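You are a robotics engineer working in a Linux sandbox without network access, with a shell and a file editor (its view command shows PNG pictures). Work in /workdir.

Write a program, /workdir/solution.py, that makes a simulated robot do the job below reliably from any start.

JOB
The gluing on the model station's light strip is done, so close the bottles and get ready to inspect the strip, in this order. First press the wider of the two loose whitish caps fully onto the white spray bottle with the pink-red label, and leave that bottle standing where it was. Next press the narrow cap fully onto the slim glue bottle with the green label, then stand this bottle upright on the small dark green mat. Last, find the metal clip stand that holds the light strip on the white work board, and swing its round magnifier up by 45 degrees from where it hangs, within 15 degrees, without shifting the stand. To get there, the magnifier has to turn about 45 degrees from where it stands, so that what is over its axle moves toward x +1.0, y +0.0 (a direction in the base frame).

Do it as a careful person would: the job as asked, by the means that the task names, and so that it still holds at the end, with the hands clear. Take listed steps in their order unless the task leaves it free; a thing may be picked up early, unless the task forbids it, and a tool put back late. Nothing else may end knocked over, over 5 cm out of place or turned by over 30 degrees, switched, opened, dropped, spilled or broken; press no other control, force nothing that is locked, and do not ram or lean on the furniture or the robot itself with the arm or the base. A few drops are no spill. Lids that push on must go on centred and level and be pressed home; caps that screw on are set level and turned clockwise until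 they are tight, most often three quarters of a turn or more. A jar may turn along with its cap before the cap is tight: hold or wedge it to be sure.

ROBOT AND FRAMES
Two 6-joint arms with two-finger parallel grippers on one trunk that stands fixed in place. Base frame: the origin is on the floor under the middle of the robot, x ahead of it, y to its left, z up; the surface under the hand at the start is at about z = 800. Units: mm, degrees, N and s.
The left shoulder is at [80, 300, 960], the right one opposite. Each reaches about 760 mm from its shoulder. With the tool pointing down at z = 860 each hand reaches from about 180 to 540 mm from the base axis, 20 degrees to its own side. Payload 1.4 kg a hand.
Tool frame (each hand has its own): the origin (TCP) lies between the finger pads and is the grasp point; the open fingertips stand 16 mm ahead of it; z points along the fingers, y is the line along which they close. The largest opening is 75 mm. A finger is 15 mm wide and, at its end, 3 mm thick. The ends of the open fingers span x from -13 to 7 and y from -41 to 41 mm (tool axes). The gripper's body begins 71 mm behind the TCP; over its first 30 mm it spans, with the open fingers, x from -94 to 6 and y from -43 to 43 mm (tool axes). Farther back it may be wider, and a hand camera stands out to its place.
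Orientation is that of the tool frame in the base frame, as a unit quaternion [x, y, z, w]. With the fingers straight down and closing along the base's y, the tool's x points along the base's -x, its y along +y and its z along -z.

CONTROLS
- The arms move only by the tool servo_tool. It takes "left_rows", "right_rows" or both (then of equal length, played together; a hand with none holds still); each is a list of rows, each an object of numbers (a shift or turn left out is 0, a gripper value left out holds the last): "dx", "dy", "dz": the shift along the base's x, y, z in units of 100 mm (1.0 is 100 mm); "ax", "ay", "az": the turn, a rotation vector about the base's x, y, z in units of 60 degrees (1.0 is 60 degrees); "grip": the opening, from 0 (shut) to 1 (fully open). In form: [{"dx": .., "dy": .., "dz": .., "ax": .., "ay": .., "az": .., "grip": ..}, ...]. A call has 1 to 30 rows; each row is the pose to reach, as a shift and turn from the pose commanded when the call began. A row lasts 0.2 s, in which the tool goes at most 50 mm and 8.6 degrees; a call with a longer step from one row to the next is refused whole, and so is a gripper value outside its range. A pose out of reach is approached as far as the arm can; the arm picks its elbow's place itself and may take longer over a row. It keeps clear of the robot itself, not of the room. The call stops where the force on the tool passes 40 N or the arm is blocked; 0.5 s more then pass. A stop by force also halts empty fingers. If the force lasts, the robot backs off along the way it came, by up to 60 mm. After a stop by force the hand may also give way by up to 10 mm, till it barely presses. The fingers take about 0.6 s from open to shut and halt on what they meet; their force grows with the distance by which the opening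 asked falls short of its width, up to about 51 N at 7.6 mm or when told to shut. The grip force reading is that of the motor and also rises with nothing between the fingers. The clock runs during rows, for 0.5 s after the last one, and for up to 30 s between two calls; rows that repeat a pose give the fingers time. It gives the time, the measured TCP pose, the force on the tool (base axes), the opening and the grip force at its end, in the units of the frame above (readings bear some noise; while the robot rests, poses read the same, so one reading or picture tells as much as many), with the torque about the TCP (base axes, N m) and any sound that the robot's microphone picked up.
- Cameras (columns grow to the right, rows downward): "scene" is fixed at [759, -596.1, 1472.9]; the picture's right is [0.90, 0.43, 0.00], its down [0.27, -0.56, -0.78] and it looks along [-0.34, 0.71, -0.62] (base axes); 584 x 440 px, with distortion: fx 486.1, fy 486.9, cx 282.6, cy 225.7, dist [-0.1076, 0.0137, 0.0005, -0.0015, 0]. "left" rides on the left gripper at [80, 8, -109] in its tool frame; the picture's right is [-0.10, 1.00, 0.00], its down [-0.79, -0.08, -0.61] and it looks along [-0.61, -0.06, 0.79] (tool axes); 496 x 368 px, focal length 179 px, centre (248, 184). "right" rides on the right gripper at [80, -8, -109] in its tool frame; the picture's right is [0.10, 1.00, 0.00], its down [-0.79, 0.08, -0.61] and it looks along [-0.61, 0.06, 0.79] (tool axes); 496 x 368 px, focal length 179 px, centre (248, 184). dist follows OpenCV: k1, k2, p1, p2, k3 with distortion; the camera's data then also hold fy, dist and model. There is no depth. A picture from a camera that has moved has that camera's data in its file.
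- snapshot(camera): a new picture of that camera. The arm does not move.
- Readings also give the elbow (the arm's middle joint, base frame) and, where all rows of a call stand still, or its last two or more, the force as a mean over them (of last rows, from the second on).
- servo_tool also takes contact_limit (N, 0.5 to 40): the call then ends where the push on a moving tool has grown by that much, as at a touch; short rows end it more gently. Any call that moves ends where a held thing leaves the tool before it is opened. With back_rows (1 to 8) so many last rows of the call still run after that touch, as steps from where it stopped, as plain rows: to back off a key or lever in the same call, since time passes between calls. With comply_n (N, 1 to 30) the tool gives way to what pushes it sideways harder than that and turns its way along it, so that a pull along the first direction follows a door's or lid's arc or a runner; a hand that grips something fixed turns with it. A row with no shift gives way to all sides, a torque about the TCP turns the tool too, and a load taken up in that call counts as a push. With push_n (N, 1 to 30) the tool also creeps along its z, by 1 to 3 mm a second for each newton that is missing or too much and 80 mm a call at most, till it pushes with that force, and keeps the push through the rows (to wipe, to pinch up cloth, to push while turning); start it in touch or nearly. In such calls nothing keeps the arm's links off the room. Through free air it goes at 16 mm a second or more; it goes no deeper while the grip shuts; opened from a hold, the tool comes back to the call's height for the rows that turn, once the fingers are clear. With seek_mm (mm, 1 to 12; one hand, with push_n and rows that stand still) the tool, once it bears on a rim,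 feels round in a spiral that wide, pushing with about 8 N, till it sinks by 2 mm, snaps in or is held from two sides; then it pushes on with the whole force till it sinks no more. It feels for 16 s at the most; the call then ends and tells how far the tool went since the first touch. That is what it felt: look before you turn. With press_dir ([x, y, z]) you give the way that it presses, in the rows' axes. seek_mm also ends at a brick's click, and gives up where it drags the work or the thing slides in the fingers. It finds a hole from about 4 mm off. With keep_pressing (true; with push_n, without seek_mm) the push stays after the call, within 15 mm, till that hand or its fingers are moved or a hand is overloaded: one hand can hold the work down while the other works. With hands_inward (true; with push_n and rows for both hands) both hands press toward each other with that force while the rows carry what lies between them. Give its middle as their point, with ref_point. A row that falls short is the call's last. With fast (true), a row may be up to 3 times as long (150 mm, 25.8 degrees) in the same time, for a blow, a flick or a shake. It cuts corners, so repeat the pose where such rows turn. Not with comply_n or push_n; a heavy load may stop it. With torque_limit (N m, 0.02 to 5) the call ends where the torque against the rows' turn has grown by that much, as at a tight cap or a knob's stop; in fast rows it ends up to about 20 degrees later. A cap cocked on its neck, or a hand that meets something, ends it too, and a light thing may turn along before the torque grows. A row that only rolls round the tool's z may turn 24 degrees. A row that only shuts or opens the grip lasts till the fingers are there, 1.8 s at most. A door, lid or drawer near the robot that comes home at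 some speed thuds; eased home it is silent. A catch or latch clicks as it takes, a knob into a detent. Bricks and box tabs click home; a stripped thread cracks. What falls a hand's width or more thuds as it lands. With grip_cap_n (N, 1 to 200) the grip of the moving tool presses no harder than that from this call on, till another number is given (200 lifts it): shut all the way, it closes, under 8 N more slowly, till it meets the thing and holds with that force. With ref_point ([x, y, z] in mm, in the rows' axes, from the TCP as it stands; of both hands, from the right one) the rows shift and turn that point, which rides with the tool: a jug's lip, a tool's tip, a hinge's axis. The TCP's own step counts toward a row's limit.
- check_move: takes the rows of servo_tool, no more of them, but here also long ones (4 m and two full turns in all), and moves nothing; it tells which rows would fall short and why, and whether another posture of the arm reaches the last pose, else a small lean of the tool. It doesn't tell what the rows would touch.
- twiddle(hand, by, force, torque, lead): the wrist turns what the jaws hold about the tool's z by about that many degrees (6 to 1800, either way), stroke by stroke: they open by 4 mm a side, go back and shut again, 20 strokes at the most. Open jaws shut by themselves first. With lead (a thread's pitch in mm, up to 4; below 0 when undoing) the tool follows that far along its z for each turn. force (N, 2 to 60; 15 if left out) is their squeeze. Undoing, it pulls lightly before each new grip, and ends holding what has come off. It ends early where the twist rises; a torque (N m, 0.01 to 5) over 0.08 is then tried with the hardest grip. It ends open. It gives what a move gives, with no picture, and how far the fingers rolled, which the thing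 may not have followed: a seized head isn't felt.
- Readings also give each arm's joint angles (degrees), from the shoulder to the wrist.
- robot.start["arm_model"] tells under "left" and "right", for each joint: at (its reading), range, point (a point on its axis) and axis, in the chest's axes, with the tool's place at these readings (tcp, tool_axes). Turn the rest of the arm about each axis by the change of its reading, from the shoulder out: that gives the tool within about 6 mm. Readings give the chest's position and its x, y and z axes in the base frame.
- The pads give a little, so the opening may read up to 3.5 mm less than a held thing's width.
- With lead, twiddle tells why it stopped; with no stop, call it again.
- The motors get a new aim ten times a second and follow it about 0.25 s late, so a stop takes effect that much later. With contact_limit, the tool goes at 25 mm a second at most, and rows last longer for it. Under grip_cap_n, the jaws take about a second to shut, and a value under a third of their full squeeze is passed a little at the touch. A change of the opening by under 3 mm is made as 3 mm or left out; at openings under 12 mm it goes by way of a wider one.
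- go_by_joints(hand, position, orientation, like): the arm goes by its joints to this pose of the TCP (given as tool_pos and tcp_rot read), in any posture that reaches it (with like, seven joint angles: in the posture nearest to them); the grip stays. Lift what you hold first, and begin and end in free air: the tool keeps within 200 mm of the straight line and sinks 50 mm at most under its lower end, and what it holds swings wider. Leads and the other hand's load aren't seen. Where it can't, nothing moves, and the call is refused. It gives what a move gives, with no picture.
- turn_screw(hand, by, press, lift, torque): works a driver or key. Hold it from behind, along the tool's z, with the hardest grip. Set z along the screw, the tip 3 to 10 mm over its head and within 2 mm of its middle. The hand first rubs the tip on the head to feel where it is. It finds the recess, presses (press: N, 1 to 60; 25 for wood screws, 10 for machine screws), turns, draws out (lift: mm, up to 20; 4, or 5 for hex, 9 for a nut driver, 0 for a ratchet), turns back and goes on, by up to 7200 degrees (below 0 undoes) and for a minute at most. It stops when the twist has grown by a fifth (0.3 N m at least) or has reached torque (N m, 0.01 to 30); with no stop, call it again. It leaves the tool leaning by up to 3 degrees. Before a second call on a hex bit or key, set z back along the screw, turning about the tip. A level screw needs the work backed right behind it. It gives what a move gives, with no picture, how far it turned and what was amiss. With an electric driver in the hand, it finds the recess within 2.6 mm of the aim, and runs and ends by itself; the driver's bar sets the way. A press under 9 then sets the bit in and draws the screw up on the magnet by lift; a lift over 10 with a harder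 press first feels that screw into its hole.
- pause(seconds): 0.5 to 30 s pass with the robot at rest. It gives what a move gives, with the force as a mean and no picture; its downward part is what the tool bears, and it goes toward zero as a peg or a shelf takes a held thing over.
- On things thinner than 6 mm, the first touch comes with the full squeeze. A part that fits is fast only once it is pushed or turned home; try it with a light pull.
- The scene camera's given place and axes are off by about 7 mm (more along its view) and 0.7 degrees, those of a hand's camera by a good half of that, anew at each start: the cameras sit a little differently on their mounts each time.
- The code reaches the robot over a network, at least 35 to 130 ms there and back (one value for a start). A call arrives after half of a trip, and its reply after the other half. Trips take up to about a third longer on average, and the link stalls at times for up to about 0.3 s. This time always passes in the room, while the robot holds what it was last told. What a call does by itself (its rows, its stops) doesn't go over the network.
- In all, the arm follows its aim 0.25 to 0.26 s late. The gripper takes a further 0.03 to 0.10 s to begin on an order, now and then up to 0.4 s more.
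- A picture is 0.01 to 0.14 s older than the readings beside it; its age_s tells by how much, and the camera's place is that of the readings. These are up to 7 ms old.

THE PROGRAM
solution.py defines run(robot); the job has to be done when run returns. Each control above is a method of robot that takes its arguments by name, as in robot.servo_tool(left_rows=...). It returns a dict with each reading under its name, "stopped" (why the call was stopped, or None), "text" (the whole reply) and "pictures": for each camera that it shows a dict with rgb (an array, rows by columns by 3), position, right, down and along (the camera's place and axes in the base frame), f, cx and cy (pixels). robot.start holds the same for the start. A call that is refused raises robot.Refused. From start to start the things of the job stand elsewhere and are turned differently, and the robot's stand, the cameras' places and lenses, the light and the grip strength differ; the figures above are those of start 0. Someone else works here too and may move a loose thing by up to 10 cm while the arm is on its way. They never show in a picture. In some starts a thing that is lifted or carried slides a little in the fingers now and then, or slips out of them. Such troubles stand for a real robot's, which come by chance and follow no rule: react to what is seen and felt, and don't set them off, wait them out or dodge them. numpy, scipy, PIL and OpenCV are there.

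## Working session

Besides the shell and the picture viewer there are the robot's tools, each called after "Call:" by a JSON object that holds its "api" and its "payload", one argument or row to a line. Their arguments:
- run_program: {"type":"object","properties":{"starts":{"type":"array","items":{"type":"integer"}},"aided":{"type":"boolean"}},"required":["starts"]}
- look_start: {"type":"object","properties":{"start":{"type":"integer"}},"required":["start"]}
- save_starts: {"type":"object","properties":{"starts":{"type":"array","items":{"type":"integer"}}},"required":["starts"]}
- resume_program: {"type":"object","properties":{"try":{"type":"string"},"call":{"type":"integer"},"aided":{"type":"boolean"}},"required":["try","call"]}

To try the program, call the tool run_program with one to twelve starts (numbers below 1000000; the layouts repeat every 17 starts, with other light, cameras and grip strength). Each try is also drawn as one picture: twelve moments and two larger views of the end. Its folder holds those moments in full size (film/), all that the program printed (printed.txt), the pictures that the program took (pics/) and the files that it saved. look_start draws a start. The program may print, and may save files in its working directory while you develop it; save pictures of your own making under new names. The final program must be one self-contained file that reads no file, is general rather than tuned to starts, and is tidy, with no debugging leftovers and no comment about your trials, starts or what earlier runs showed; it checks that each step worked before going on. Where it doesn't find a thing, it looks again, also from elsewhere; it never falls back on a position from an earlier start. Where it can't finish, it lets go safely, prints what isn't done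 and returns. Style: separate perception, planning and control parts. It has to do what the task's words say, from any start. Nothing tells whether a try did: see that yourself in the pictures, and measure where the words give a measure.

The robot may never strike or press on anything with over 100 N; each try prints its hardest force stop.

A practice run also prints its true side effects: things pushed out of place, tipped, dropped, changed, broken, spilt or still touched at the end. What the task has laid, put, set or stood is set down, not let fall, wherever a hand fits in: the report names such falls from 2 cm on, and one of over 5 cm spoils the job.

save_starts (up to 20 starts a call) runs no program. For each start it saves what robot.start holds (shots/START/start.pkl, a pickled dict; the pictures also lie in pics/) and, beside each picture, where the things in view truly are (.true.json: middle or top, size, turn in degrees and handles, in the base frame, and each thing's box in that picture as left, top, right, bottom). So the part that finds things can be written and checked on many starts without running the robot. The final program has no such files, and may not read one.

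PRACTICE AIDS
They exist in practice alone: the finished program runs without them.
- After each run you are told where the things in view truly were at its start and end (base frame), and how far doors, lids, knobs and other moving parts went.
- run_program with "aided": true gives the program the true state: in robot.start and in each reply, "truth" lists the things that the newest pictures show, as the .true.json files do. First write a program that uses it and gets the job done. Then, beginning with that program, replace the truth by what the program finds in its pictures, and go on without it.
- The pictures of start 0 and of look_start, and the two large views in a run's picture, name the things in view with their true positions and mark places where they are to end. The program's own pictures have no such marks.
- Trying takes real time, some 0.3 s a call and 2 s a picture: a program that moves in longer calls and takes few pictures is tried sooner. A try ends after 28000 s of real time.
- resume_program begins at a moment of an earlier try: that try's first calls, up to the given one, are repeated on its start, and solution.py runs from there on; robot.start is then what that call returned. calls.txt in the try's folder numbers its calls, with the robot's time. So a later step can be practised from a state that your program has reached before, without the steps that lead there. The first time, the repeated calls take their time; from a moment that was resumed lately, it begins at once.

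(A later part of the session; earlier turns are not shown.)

View /workdir/view/scenes0.png

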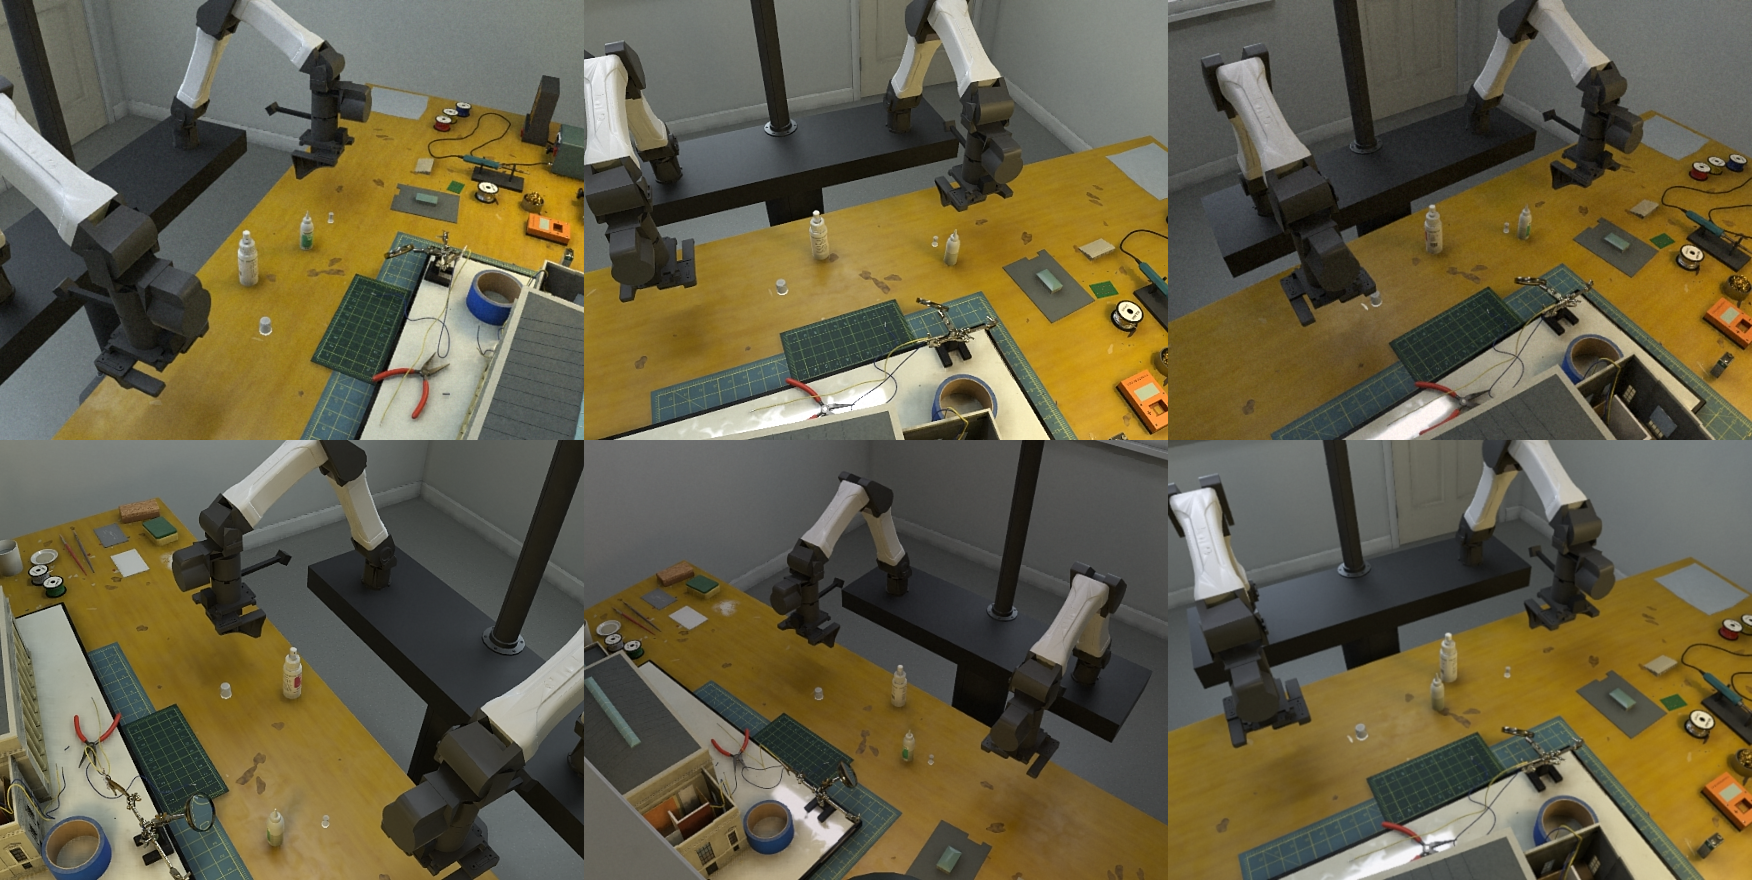

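View /workdir/view/scenes1.png

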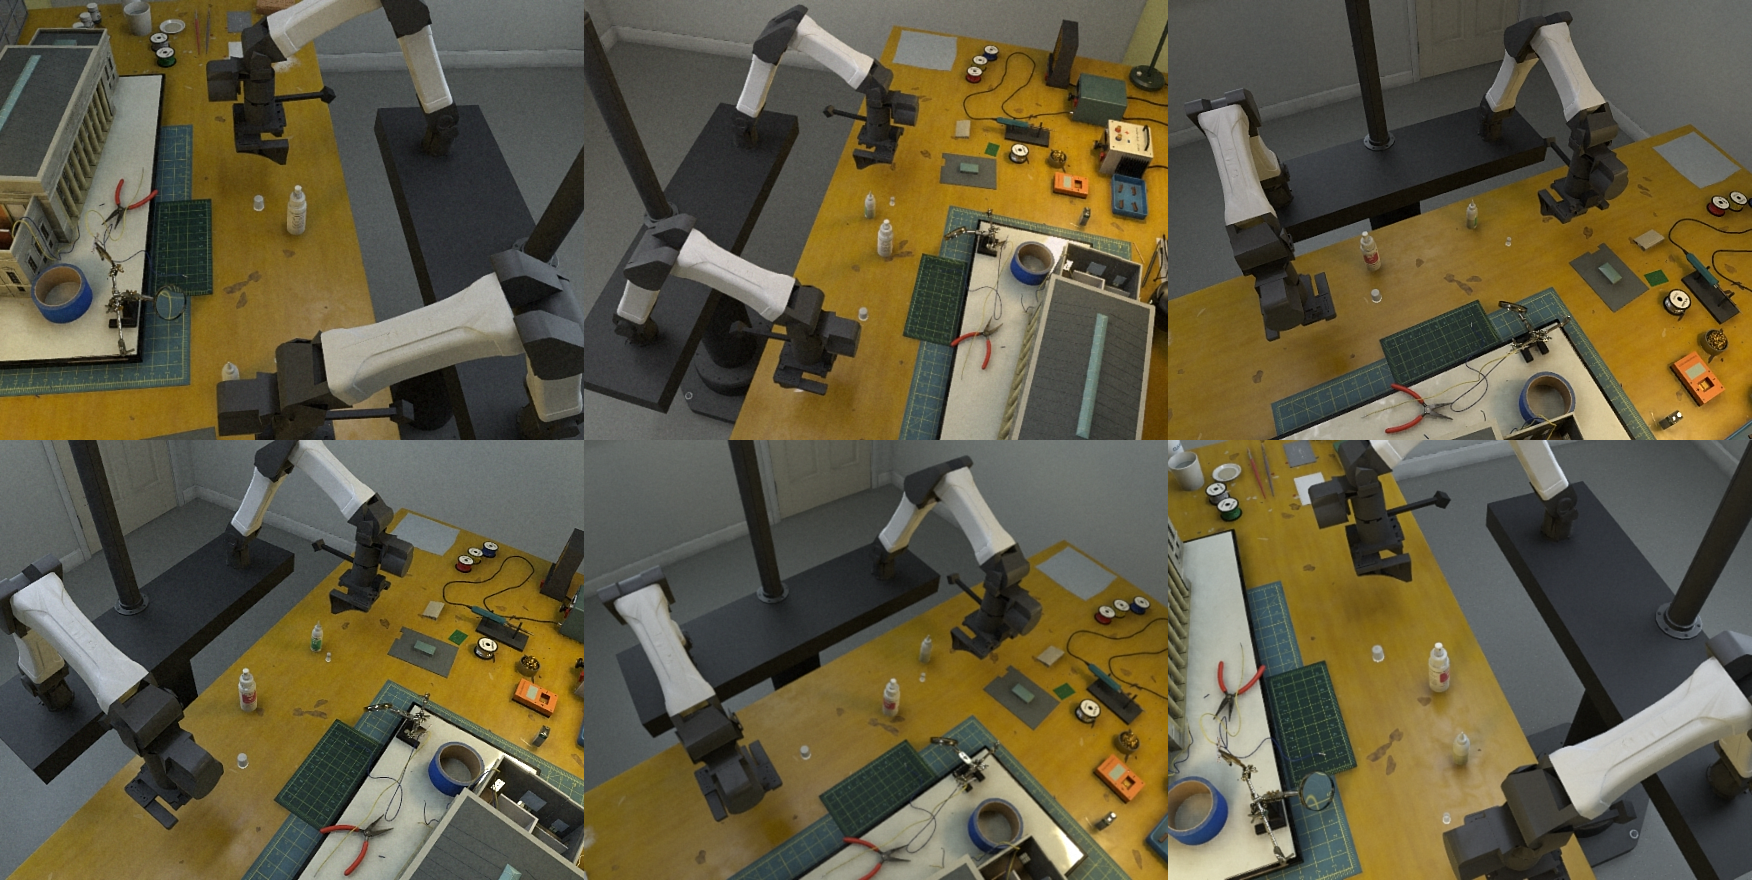

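View /workdir/view/scenes2.png

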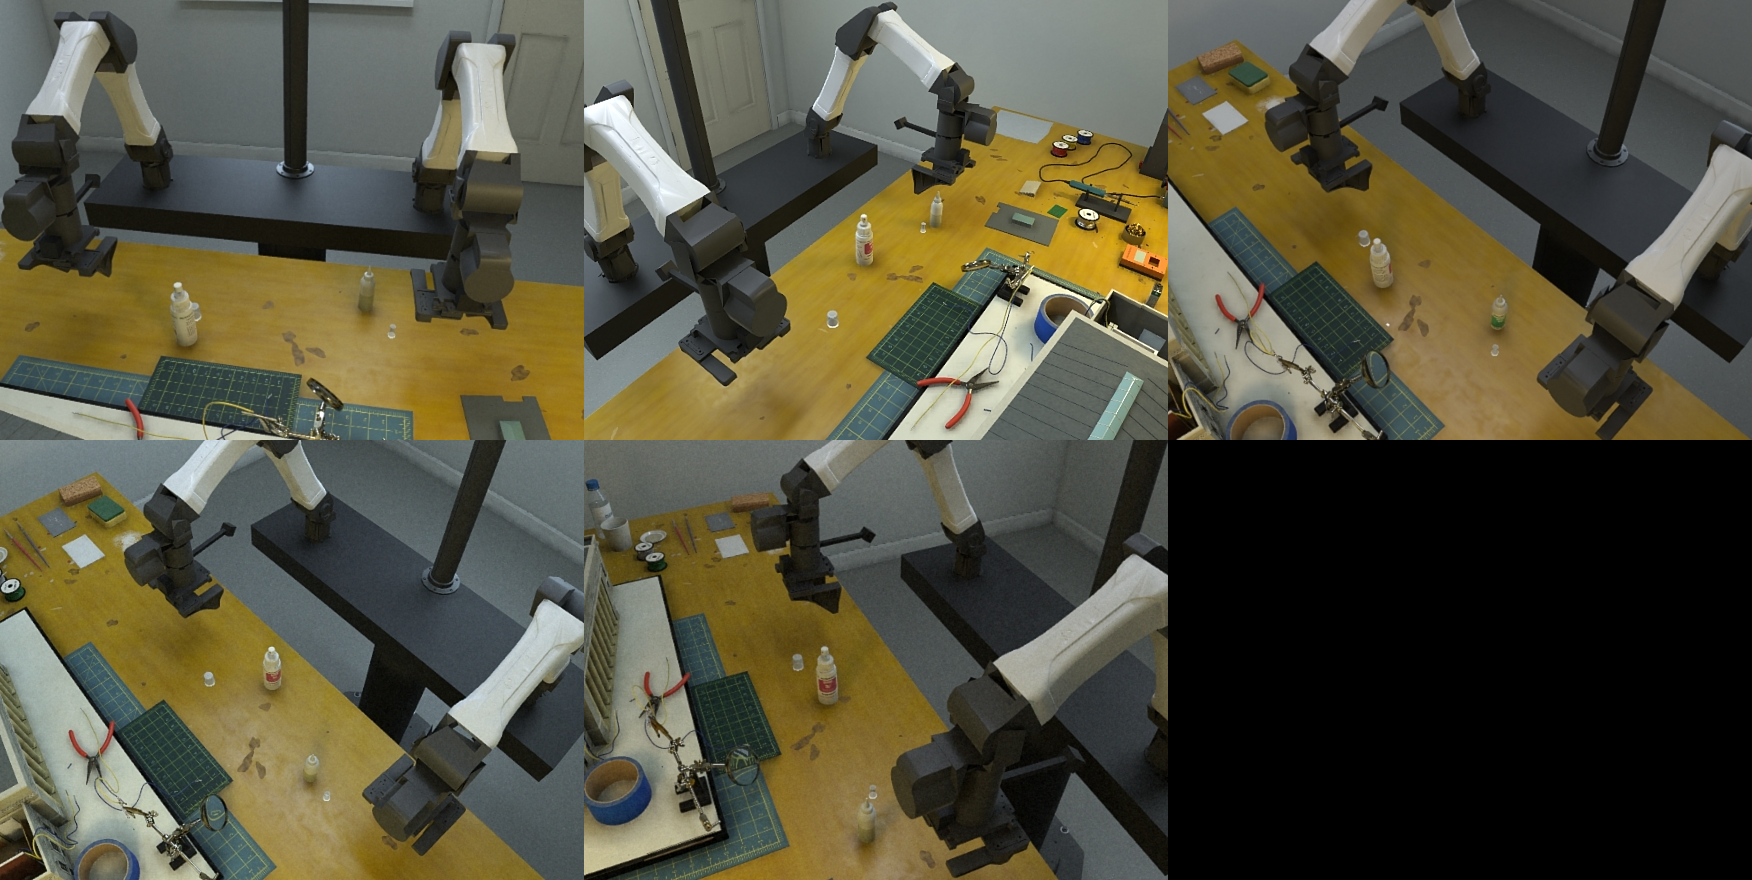

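```bash
cd /workdir && python3 -c "
from PIL import Image
import numpy as np
W=Image.new('RGB',(992*2,736))
for i,c in enumerate(['left','right']):
    W.paste(Image.open(f'shots/0/pics/000_{c}.png').resize((992,736),Image.BICUBIC),(i*992,0))
W.save('view/a.png')
W=Image.new('RGB',(1800,1000))
import json
for i,s in enumerate([0,3,6,11,13,14]):
    T={t['name']:t for t in json.load(open(f'shots/{s}/pics/000_scene.true.json'))['things']}
    b=T['magnifier']['box']; cx,cy=(b[0]+b[2])//2,(b[1]+b[3])//2
    W.paste(Image.open(f'shots/{s}/pics/000_scene.png').crop((cx-60,cy-50,cx+60,cy+50)).resize((600,500),Image.BICUBIC),((i%3)*600,(i//3)*500))
W.save('view/b.png')
"
```

```text
(no output)
```

View /workdir/view/a.png

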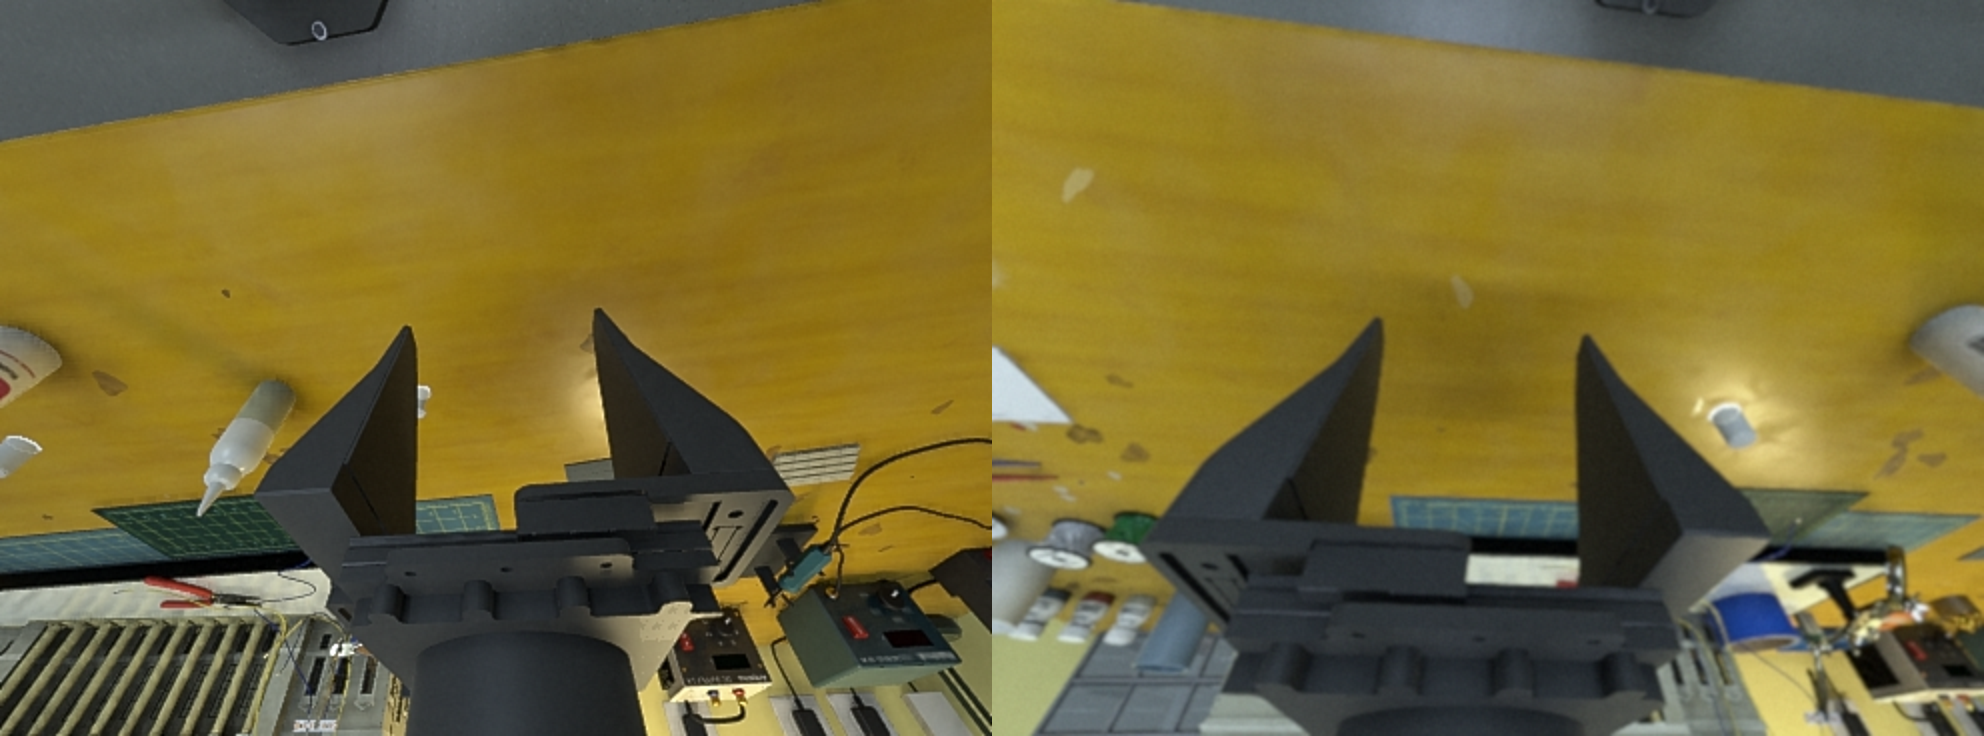

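View /workdir/view/b.png

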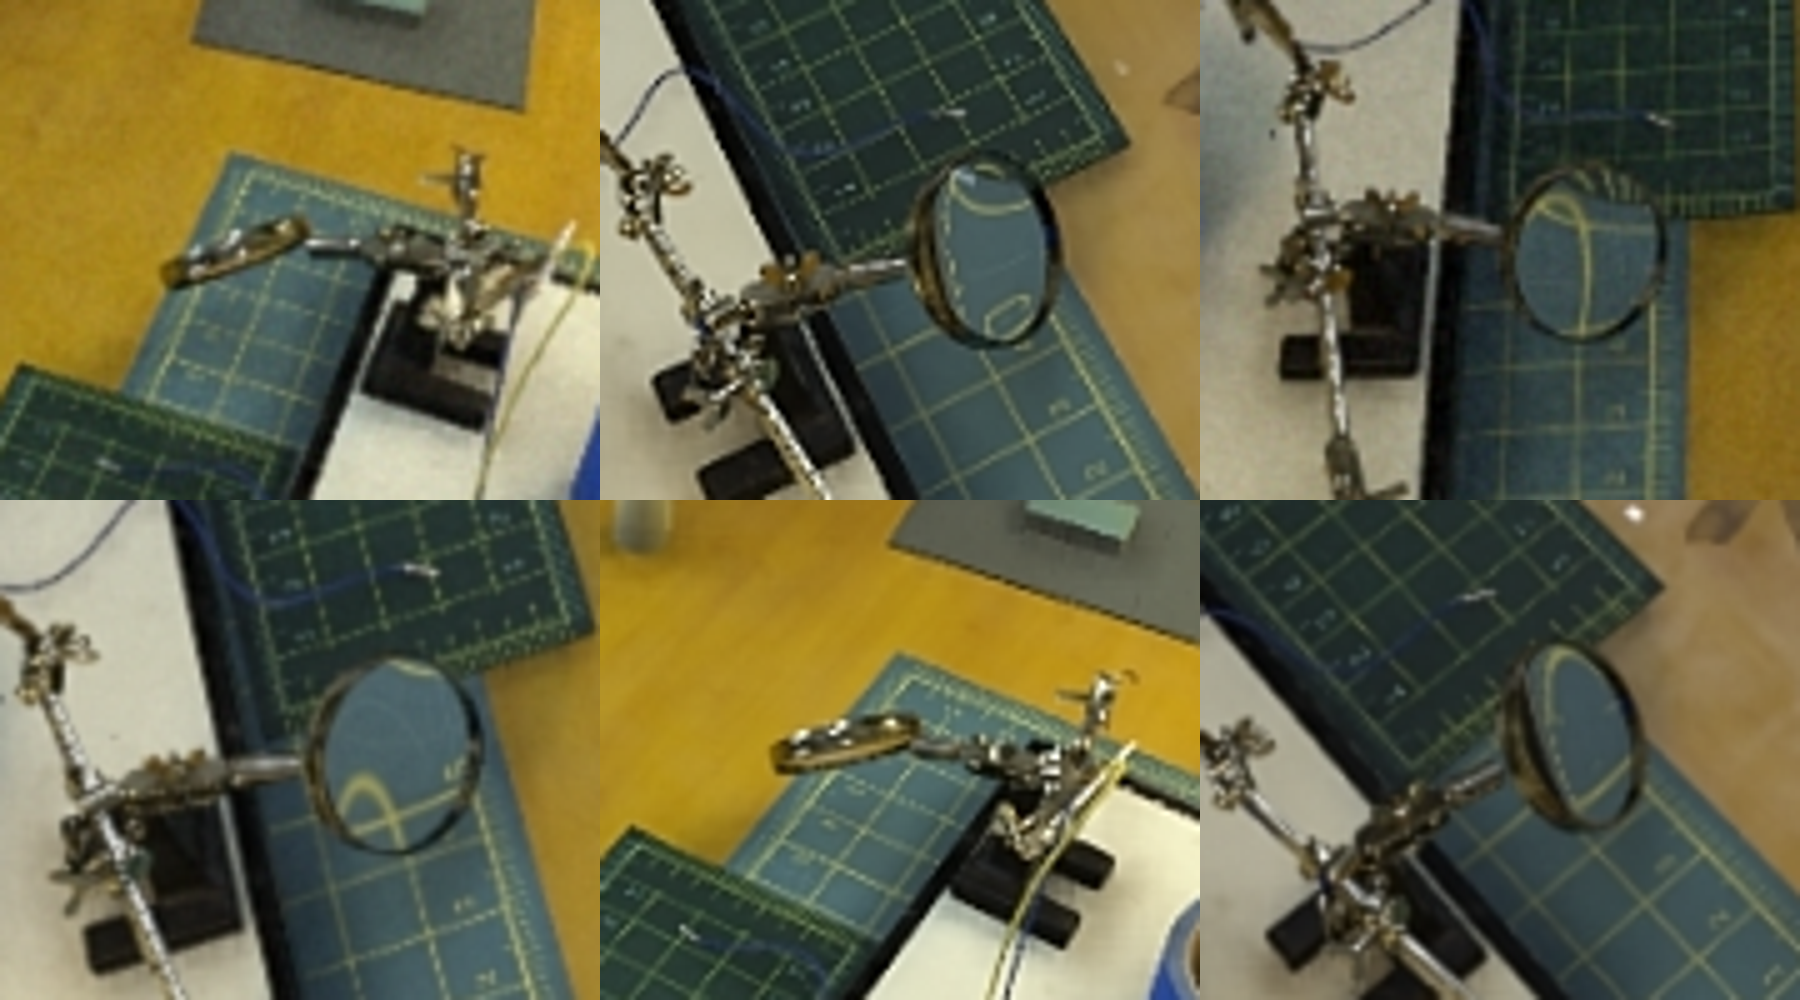

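```bash
cd /workdir && cat > tools/kin.py <<'E'
import numpy as np, pickle
from scipy.spatial.transform import Rotation as Rot
class Kin:
    def __init__(s, model, chest=(0,0,960)):
        idx=[0,1,3,4,5,6]
        s.at=np.array(model['at'])[idx]; s.rng=np.array(model['range'])[idx]
        s.pt=np.array(model['point'])[idx]+np.array(chest); s.ax=np.array(model['axis'])[idx]
        s.ax/=np.linalg.norm(s.ax,axis=1)[:,None]
        s.tcp=np.array(model['tcp'])+np.array(chest); s.R=Rot.from_matrix(np.array(model['tool_axes']).T).as_matrix()
    def fk(s,q,full=False):
        R=np.eye(3); t=np.zeros(3); P=[];A=[]
        for i in range(6):
            p=R@s.pt[i]+t; a=R@s.ax[i]; P.append(p);A.append(a)
            Ri=Rot.from_rotvec(a*np.radians(q[i]-s.at[i])).as_matrix()
            R=Ri@R; t=Ri@(t-p)+p
        p=R@s.tcp+t
        if full: return p,R@s.R,np.array(P),np.array(A)
        return p,R@s.R
    def ik(s,p,R,q0=None):
        q=np.array(s.at if q0 is None else q0,float)
        for it in range(100):
            pp,RR,P,A=s.fk(q,True)
            e=np.r_[p-pp,200*Rot.from_matrix(R@RR.T).as_rotvec()]
            if np.linalg.norm(e)<0.05: break
            J=np.vstack([np.cross(A,pp-P).T,200*A.T])
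            dq=np.degrees(np.linalg.solve(J.T@J+25*np.eye(6),J.T@e))
            dq*=min(1,15/np.abs(dq).max())
            q=np.clip(q+dq,s.rng[:,0],s.rng[:,1])
        return q,np.linalg.norm(e)
def load(s=0):
    d=pickle.load(open(f'/workdir/shots/{s}/start.pkl','rb'))
    return {h:Kin(d['arm_model'][h],d['chest position']) for h in('left','right')}
DOWN=np.diag([-1.,1,-1])
def tool(yaw,pitch=0,roll=0):
    # yaw: heading of hand (deg about z); pitch: fingers lean forward (deg) ; roll about tool z
    return Rot.from_euler('z',yaw,degrees=True).as_matrix()@Rot.from_euler('y',-pitch,degrees=True).as_matrix()@DOWN@Rot.from_euler('z',roll,degrees=True).as_matrix()
if __name__=='__main__':
    K=load()['left']
    np.set_printoptions(precision=1,suppress=True)
    for pitch in [0,15,30,45,60,90]:
        print('pitch',pitch)
        for z in [815,860,900,950,1000,1050,1100]:
            ok=[r for r in range(100,900,10) if K.ik(np.array([60+r,300,z]),tool(0,pitch))[1]<0.5]
            print('  z',z,(ok[0],ok[-1]) if ok else None)
E
python3 tools/kin.py
```

```text
pitch 0
  z 815 (100, 480)
  z 860 (100, 470)
  z 900 (100, 450)
  z 950 (100, 410)
  z 1000 (100, 350)
  z 1050 None
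  z 1100 None
pitch 15
  z 815 (100, 540)
  z 860 (100, 530)
  z 900 (100, 520)
  z 950 (100, 500)
  z 1000 (100, 460)
  z 1050 (120, 410)
  z 1100 None
pitch 30
  z 815 (100, 610)
  z 860 (100, 600)
  z 900 (100, 590)
  z 950 (100, 560)
  z 1000 (100, 540)
  z 1050 (100, 500)
  z 1100 (120, 460)
pitch 45
  z 815 (230, 670)
  z 860 (130, 660)
  z 900 (110, 650)
  z 950 (100, 630)
  z 1000 (100, 610)
  z 1050 (100, 580)
  z 1100 (100, 540)
pitch 60
  z 815 (290, 720)
  z 860 (270, 710)
  z 900 (180, 710)
  z 950 (160, 700)
  z 1000 (110, 680)
  z 1050 (100, 650)
  z 1100 (100, 620)
pitch 90
  z 815 (560, 760)
  z 860 (520, 770)
  z 900 (470, 770)
  z 950 (340, 770)
  z 1000 (240, 770)
  z 1050 (220, 750)
  z 1100 (180, 740)
```

```bash
cd /workdir && cat > tools/base.py <<'E'
import numpy as np, pickle, time, json
from scipy.spatial.transform import Rotation as Rot
np.set_printoptions(precision=1,suppress=True,linewidth=200)
DOWN=np.diag([-1.,1,-1])
def tool(yaw,pitch=0,roll=0):
    return Rot.from_euler('z',yaw,degrees=True).as_matrix()@Rot.from_euler('y',-pitch,degrees=True).as_matrix()@DOWN@Rot.from_euler('z',roll,degrees=True).as_matrix()
class B:
    def __init__(s,robot):
        s.r=robot; s.last=robot.start; s.log=[]; s.T={}; s.note(robot.start,'start')
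    def note(s,rep,tag):
        s.last={**s.last,**rep}
        for t in rep.get('truth',[]) if isinstance(rep.get('truth'),list) else []:
            s.T[t['name']]=t
        s.log.append((tag,rep))
        return rep
    def pose(s,h):
        return np.array(s.last[h+'_tool_pos'],float),Rot.from_quat(s.last[h+'_tcp_rot']).as_matrix()
    def rel(s,h,d,rv=(0,0,0),grip=None,step=40,n=None,hold=0,**kw):
        d=np.array(d,float); rv=np.array(rv,float)
        n=n or int(max(1,np.ceil(np.linalg.norm(d)/step),np.ceil(np.linalg.norm(rv)/8)))
        rows=[]
        for i in list(range(1,n+1))+[n]*hold:
            a=d*i/n/100; b=rv*i/n/60
            row=dict(dx=a[0],dy=a[1],dz=a[2],ax=b[0],ay=b[1],az=b[2])
            if grip is not None: row['grip']=grip
            rows.append({k:float(v) for k,v in row.items()})
        return s.note(s.r.servo_tool(**{h+'_rows':rows},**kw),'servo')
    def go(s,h,p,R,grip=None,**kw):
        p0,R0=s.pose(h)
        rep=s.rel(h,np.array(p)-p0,np.degrees(Rot.from_matrix(R@R0.T).as_rotvec()),grip,**kw)
        p1,R1=s.pose(h)
        print(h,'go',np.array(p,float),'err',p1-p,np.degrees(Rot.from_matrix(R1@R.T).as_rotvec()),'F',rep[h+'_wrist_force'],'t',rep['time'],rep['stopped'],list(rep.get('pictures') or []))
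        return rep
    def snap(s,c,tag='snap'):
        return s.note(s.r.snapshot(camera=c),tag)
    def save(s):
        pickle.dump(s.log,open('log.pkl','wb'))
def heading(h,p):
    return np.degrees(np.arctan2(p[1]-(300 if h=='left' else -300),p[0]-60))
E
cat > tools/e1.py <<'E'
def run(robot):
    b=B(robot)
    print(type(robot.start.get('truth')), str(robot.start.get('truth'))[:300])
    try:
        rep=b.rel('left',[0,0,60]); print(rep['text']); print(rep.keys())
        b.rel('right',[0,0,60])
        rep=b.snap('left'); print(rep['text']); print(rep.keys())
        sb=np.array(b.T['glue activator bottle']['centre']); gb=np.array(b.T['instant glue bottle']['centre'])
        for h,c,top in(('right',sb,924),('left',gb,895)):
            y=heading(h,c); u=np.array([np.cos(np.radians(y)),np.sin(np.radians(y)),0])
            for back,dz,pitch in((60,40,30),(0,30,30),(0,30,45),(-20,25,50),(0,80,15)):
                b.go(h,np.array([c[0],c[1],top+dz])-u*back,tool(y,pitch))
                b.snap(h,f'{h}_{back}_{dz}_{pitch}')
            b.go(h,[400,300 if h=='left' else -300,1000],tool(0,20))
        b.snap('scene')
    finally:
        b.save()
E
cat tools/base.py tools/e1.py > solution.py
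```

```text
(no output)
```

Call:
{"api": "run_program", "payload": {
  "starts": [0],
  "aided": true
}}

```text
start 0: the program ran to its end; ended at 19 s after 26 calls; force stops 0; side effects: none; picture: runs/002_start0/film.png
truly, at the start (base frame, mm): glue activator bottle middle [414.0, -14.0, 852.0], turned -167.0 degrees; instant glue bottle middle [475.0, 125.0, 847.0], turned 54.0 degrees; small craft mat middle [654.0, -22.0, 803.0], turned -90.0 degrees; magnifier middle [669.0, 135.0, 856.0], turned to -0.2 degrees (shut -5.0, open 95.0); glue cap middle [490.0, 230.0, 811.0], turned -90.0 degrees; spray cap middle [500.0, -110.0, 814.0], turned -90.0 degrees; activator spray button middle [414.0, -14.0, 915.0], slid to -0.0 (shut 0.0, open 5.0); notched model roof middle [670.0, 400.0, 810.0], turned -84.0 degrees; spare-clamp wing nut middle [739.0, 219.0, 863.0], turned to -0.0 degrees (shut -180.0, open 90.0); model entrance steps middle [630.0, 560.0, 806.0], turned -86.0 degrees; magnifier wing nut middle [725.0, 131.0, 886.0], turned to 0.0 degrees (shut -180.0, open 90.0); model wall panel middle [510.0, -650.0, 801.0], turned -90.0 degrees; stand cross bar middle [750.0, 147.0, 876.0], turned to -0.0 degrees (shut -60.0, open 60.0); helping-hands stand middle [750.0, 136.0, 851.0], turned -91.0 degrees; green circuit board middle [725.0, 502.0, 801.0], turned -98.0 degrees; pliers handle middle [744.0, -114.0, 828.0], turned to 34.0 degrees (shut 0.0, open 50.0)
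truly, at the end (base frame, mm): glue activator bottle middle [414.0, -14.0, 852.0], turned -167.0 degrees; instant glue bottle middle [475.0, 125.0, 847.0], turned 54.0 degrees; small craft mat middle [654.0, -22.0, 803.0], turned -90.0 degrees; magnifier middle [669.0, 135.0, 856.0], turned to -0.2 degrees (shut -5.0, open 95.0); glue cap middle [490.0, 230.0, 811.0], turned -90.0 degrees; spray cap middle [500.0, -110.0, 814.0], turned -90.0 degrees; activator spray button middle [414.0, -14.0, 915.0], slid to -0.0 (shut 0.0, open 5.0); notched model roof middle [670.0, 400.0, 810.0], turned -84.0 degrees; spare-clamp wing nut middle [739.0, 219.0, 863.0], turned to -0.0 degrees (shut -180.0, open 90.0); magnifier wing nut middle [725.0, 131.0, 886.0], turned to 0.0 degrees (shut -180.0, open 90.0); stand cross bar middle [750.0, 147.0, 876.0], turned to -0.0 degrees (shut -60.0, open 60.0); model entrance steps middle [630.0, 560.0, 806.0], turned -86.0 degrees; helping-hands stand middle [750.0, 136.0, 851.0], turned -91.0 degrees; model wall panel middle [510.0, -650.0, 801.0], turned -90.0 degrees; pliers handle middle [744.0, -114.0, 828.0], turned to 34.0 degrees (shut 0.0, open 50.0); clip arm middle [764.0, 76.0, 921.0], turned to -0.0 degrees (shut -60.0, open 60.0)
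truly, parts that move: magnifier turns from -5 (shut) to 95 (open) degrees: -0.2 at the start, -0.2 to -0.2 on the way, -0.2 at the end; activator spray button slides from 0 (shut) to 5 (open) mm: -0 at the start, -0 to -0 on the way, -0 at the end; spare-clamp wing nut turns from -180 (shut) to 90 (open) degrees: -0 at the start, -0 to -0 on the way, -0 at the end; magnifier wing nut turns from -180 (shut) to 90 (open) degrees: 0 at the start, 0 to 0 on the way, 0 at the end; stand cross bar turns from -60 (shut) to 60 (open) degrees: -0 at the start, -0 to -0 on the way, -0 at the end; pliers handle turns from 0 (shut) to 50 (open) degrees: 34 at the start, 34 to 34 on the way, 34 at the end; clip wing nut turns from -180 (shut) to 90 (open) degrees: 0 at the start, 0 to 0 on the way, 0 at the end; clip arm turns from -60 (shut) to 60 (open) degrees: -0 at the start, -0 to -0 on the way, -0 at the end
: 54.0, 'tilt': 0, 'foot_top_z': [800.0, 895.0]}
time: 1.0
left_tool_pos: [394.8, 297.4, 939.7]
left_tcp_rot: [0.007, 1.0, 0.0, -0.008]
left_wrist_force: [-0.5, 0.8, -2.8]
left_torque: [-0.01, -0.05, -0.05]
left_gripper_width: 75.0
left_finger_force: 0.1
left_joint angles: [0.5, 24.8, 0.0, 83.6, 72.5, 90.0, -0.3]
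left_elbow: [191.1, 298.9, 1200.1]
right_tool_pos: [393.4, -303.3, 884.2]
right_tcp_rot: [0.0, 1.0, -0.004, -0.008]
right_wrist_force: [-0.2, -1.2, 0.5]
right_torque: [-0.01, -0.01, 0.0]
right_gripper_width: 75.0
right_finger_force: 0.1
right_joint angles: [-0.3, 26.8, 0.0, 93.5, 60.6, 90.5, -0.3]
right_elbow: [199.2, -300.9, 1195.9]
left joints allow a turn about the tool's z of: [120.0, -120.0]
chest position: [-0.0, -0.2, 960.1]
chest axes: [[1.0, 0.0, 0.0], [0.0, 1.0, 0.0], [0.0, 0.0, 1.0]]
dict_keys(['stopped', 'text', 'time', 'left_tool_pos', 'left_tcp_rot', 'left_wrist_force', 'left_torque', 'left_gripper_width', 'left_finger_force', 'left_joint angles', 'left_elbow', 'right_tool_pos', 'right_tcp_rot', 'right_wrist_force', 'right_torque', 'right_gripper_width', 'right_finger_force', 'right_joint angles', 'right_elbow', "left joints allow a turn about the tool's z of", 'chest position', 'chest axes', 'truth', 'pictures'])
taken
dict_keys(['stopped', 'text', 'taken', 'truth', 'pictures'])
right go [367.3 -51.7 964. ] err [-1.6  0.9  4.2] [0.4 0.1 0.1] F [3.9, 2.5, 1.6] t 4.0 None []
right go [414. -14. 954.] err [-4.1 -1.   0.6] [ 0.2 -0.1  0.1] F [-7.4, -5.9, -3.4] t 5.1 None []
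right go [414. -14. 954.] err [ 5.5  3.7 -1.6] [-0.1 -0.1 -0.2] F [5.3, 3.7, 1.2] t 6.2 None []
right go [429.6  -1.4 949. ] err [ 0.9 -1.5  2.8] [ 0.3 -0.2 -0.3] F [3.3, 2.7, 2.0] t 7.2 None []
right go [ 414.  -14. 1004.] err [-1.4 -3.9  7.5] [-0.2 -0.7  0.5] F [-7.2, -4.7, -3.0] t 8.8 None []
right go [ 400. -300. 1000.] err [ 2.6  2.5 -8.9] [ 0.3  0.7 -0.6] F [4.5, 0.5, 2.6] t 11.1 None []
left go [419.7 148.3 935. ] err [0.5 1.4 3.6] [-0.5 -0.3  0.3] F [0.8, 0.1, 0.1] t 12.7 None []
left go [475. 125. 925.] err [-3.2  1.   4.1] [-0.5 -0.5 -0.1] F [-5.6, 3.0, -2.0] t 13.8 None []
left go [475. 125. 925.] err [ 4.4 -2.  -4.2] [0.5 0.8 0.1] F [7.2, -2.2, -0.1] t 14.8 None []
left go [493.4 117.2 920. ] err [-0.8  1.1  0.5] [ 0.2 -0.3 -0.1] F [2.5, -1.4, 1.5] t 15.7 None []
left go [475. 125. 975.] err [0.3 1.3 4.5] [-0.1 -1.1 -0.3] F [-8.6, 3.5, -3.5] t 17.4 None []
left go [ 400.  300. 1000.] err [ 3.6 -4.3 -1.9] [-0.   0.8  0.2] F [4.5, -0.8, 3.5] t 19.0 None []
```

```bash
cd /workdir && ls runs/002_start0 runs/002_start0/*/ && head -c 1500 runs/002_start0/printed.txt; cat runs/002_start0/calls.txt | head; cat > tools/mont.py <<'E'
import sys
from PIL import Image
def mont(files,out,cols=3,scale=1.0,crop=None,rot=False):
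    ims=[Image.open(f).convert('RGB') for f in files]
    if crop: ims=[i.crop(crop) for i in ims]
    if rot: ims=[i.rotate(180) for i in ims]
    ims=[i.resize((int(i.width*scale),int(i.height*scale)),Image.BICUBIC) for i in ims]
    w=max(i.width for i in ims);h=max(i.height for i in ims)
    W=Image.new('RGB',(w*cols,h*((len(ims)+cols-1)//cols)))
    for k,i in enumerate(ims): W.paste(i,((k%cols)*w,(k//cols)*h))
    W.save(out)
E
```

```text
runs/002_start0:
calls.txt
film
film.png
log.pkl
pics
printed.txt
solution.py

runs/002_start0/film/:
00_0s.png
01_0s.png
02_5s.png
03_5s.png
04_11s.png
05_11s.png
06_17s.png
07_17s.png
08_19s.png
09_19s.png
10_19s.png
11_19s.png

runs/002_start0/pics/:
000_left.json
000_left.png
000_right.json
000_right.png
000_scene.json
000_scene.png
003_left.json
003_left.png
005_right.json
005_right.png
008_right.json
008_right.png
010_right.json
010_right.png
012_right.json
012_right.png
014_right.json
014_right.png
018_left.json
018_left.png
020_left.json
020_left.png
022_left.json
022_left.png
024_left.json
024_left.png
027_left.json
027_left.png
029_scene.json
029_scene.png
<class 'list'> [{'name': 'glue activator bottle', 'centre': [414.0, -14.0, 852.0], 'size': [36.0, 36.0, 104.0], 'yaw': -167.0, 'tilt': 0, 'foot_top_z': [800.0, 904.0]}, {'name': 'instant glue bottle', 'centre': [475.0, 125.0, 847.0], 'size': [26.0, 26.0, 95.0], 'yaw': 54.0, 'tilt': 0, 'foot_top_z': [800.0, 895.0]}
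time: 1.0
left_tool_pos: [394.8, 297.4, 939.7]
left_tcp_rot: [0.007, 1.0, 0.0, -0.008]
left_wrist_force: [-0.5, 0.8, -2.8]
left_torque: [-0.01, -0.05, -0.05]
left_gripper_width: 75.0
left_finger_force: 0.1
left_joint angles: [0.5, 24.8, 0.0, 83.6, 72.5, 90.0, -0.3]
left_elbow: [191.1, 298.9, 1200.1]
right_tool_pos: [393.4, -303.3, 884.2]
right_tcp_rot: [0.0, 1.0, -0.004, -0.008]
right_wrist_force: [-0.2, -1.2, 0.5]
right_torque: [-0.01, -0.01, 0.0]
right_gripper_width: 75.0
right_finger_force: 0.1
right_joint angles: [-0.3, 26.8, 0.0, 93.5, 60.6, 90.5, -0.3]
right_elbow: [199.2, -300.9, 1195.9]
left joints allow a turn about the tool's z of: [120.0, -120.0]
chest position: [-0.0, -0.2, 960.1]
chest axes: [[1.0, 0.0, 0.0], [0.0, 1.0, 0.0], [0.0, 0.0, 1.0]]
dict_keys(['stopped', 'text', 'time', 'left_tool_pos', 'left_tcp_rot', 'left_wrist_force', 'left_torque', 'left_gripper_width', 'left_finger_force', 'left_joint angles', 'left_elbow', 'right_tool_pos', 'right_tcp_rot', 'right_wrist_force', 'right_torque', 'right_gripper_width', 'right_finger_force', 'right_joint angles', 'right_elbow', "left joints allow a turn about the tool's z of", 'chest position', 'chest axes'1 1.0 s servo_tool
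2 2.0 s servo_tool
3 2.0 s snapshot
4 4.0 s servo_tool
5 4.1 s snapshot
6 5.1 s servo_tool
7 5.2 s snapshot
8 6.2 s servo_tool
9 6.3 s snapshot
10 7.2 s servo_tool
```

```bash
cd /workdir && python3 -c "
import sys,glob; sys.path.insert(0,'tools')
from mont import mont
mont(sorted(glob.glob('runs/002_start0/pics/0*_right.png'))[1:]+sorted(glob.glob('runs/002_start0/pics/0*_left.png'))[2:],'view/a.png',cols=4,scale=1.0,rot=True)
"
```

```text
(no output)
```

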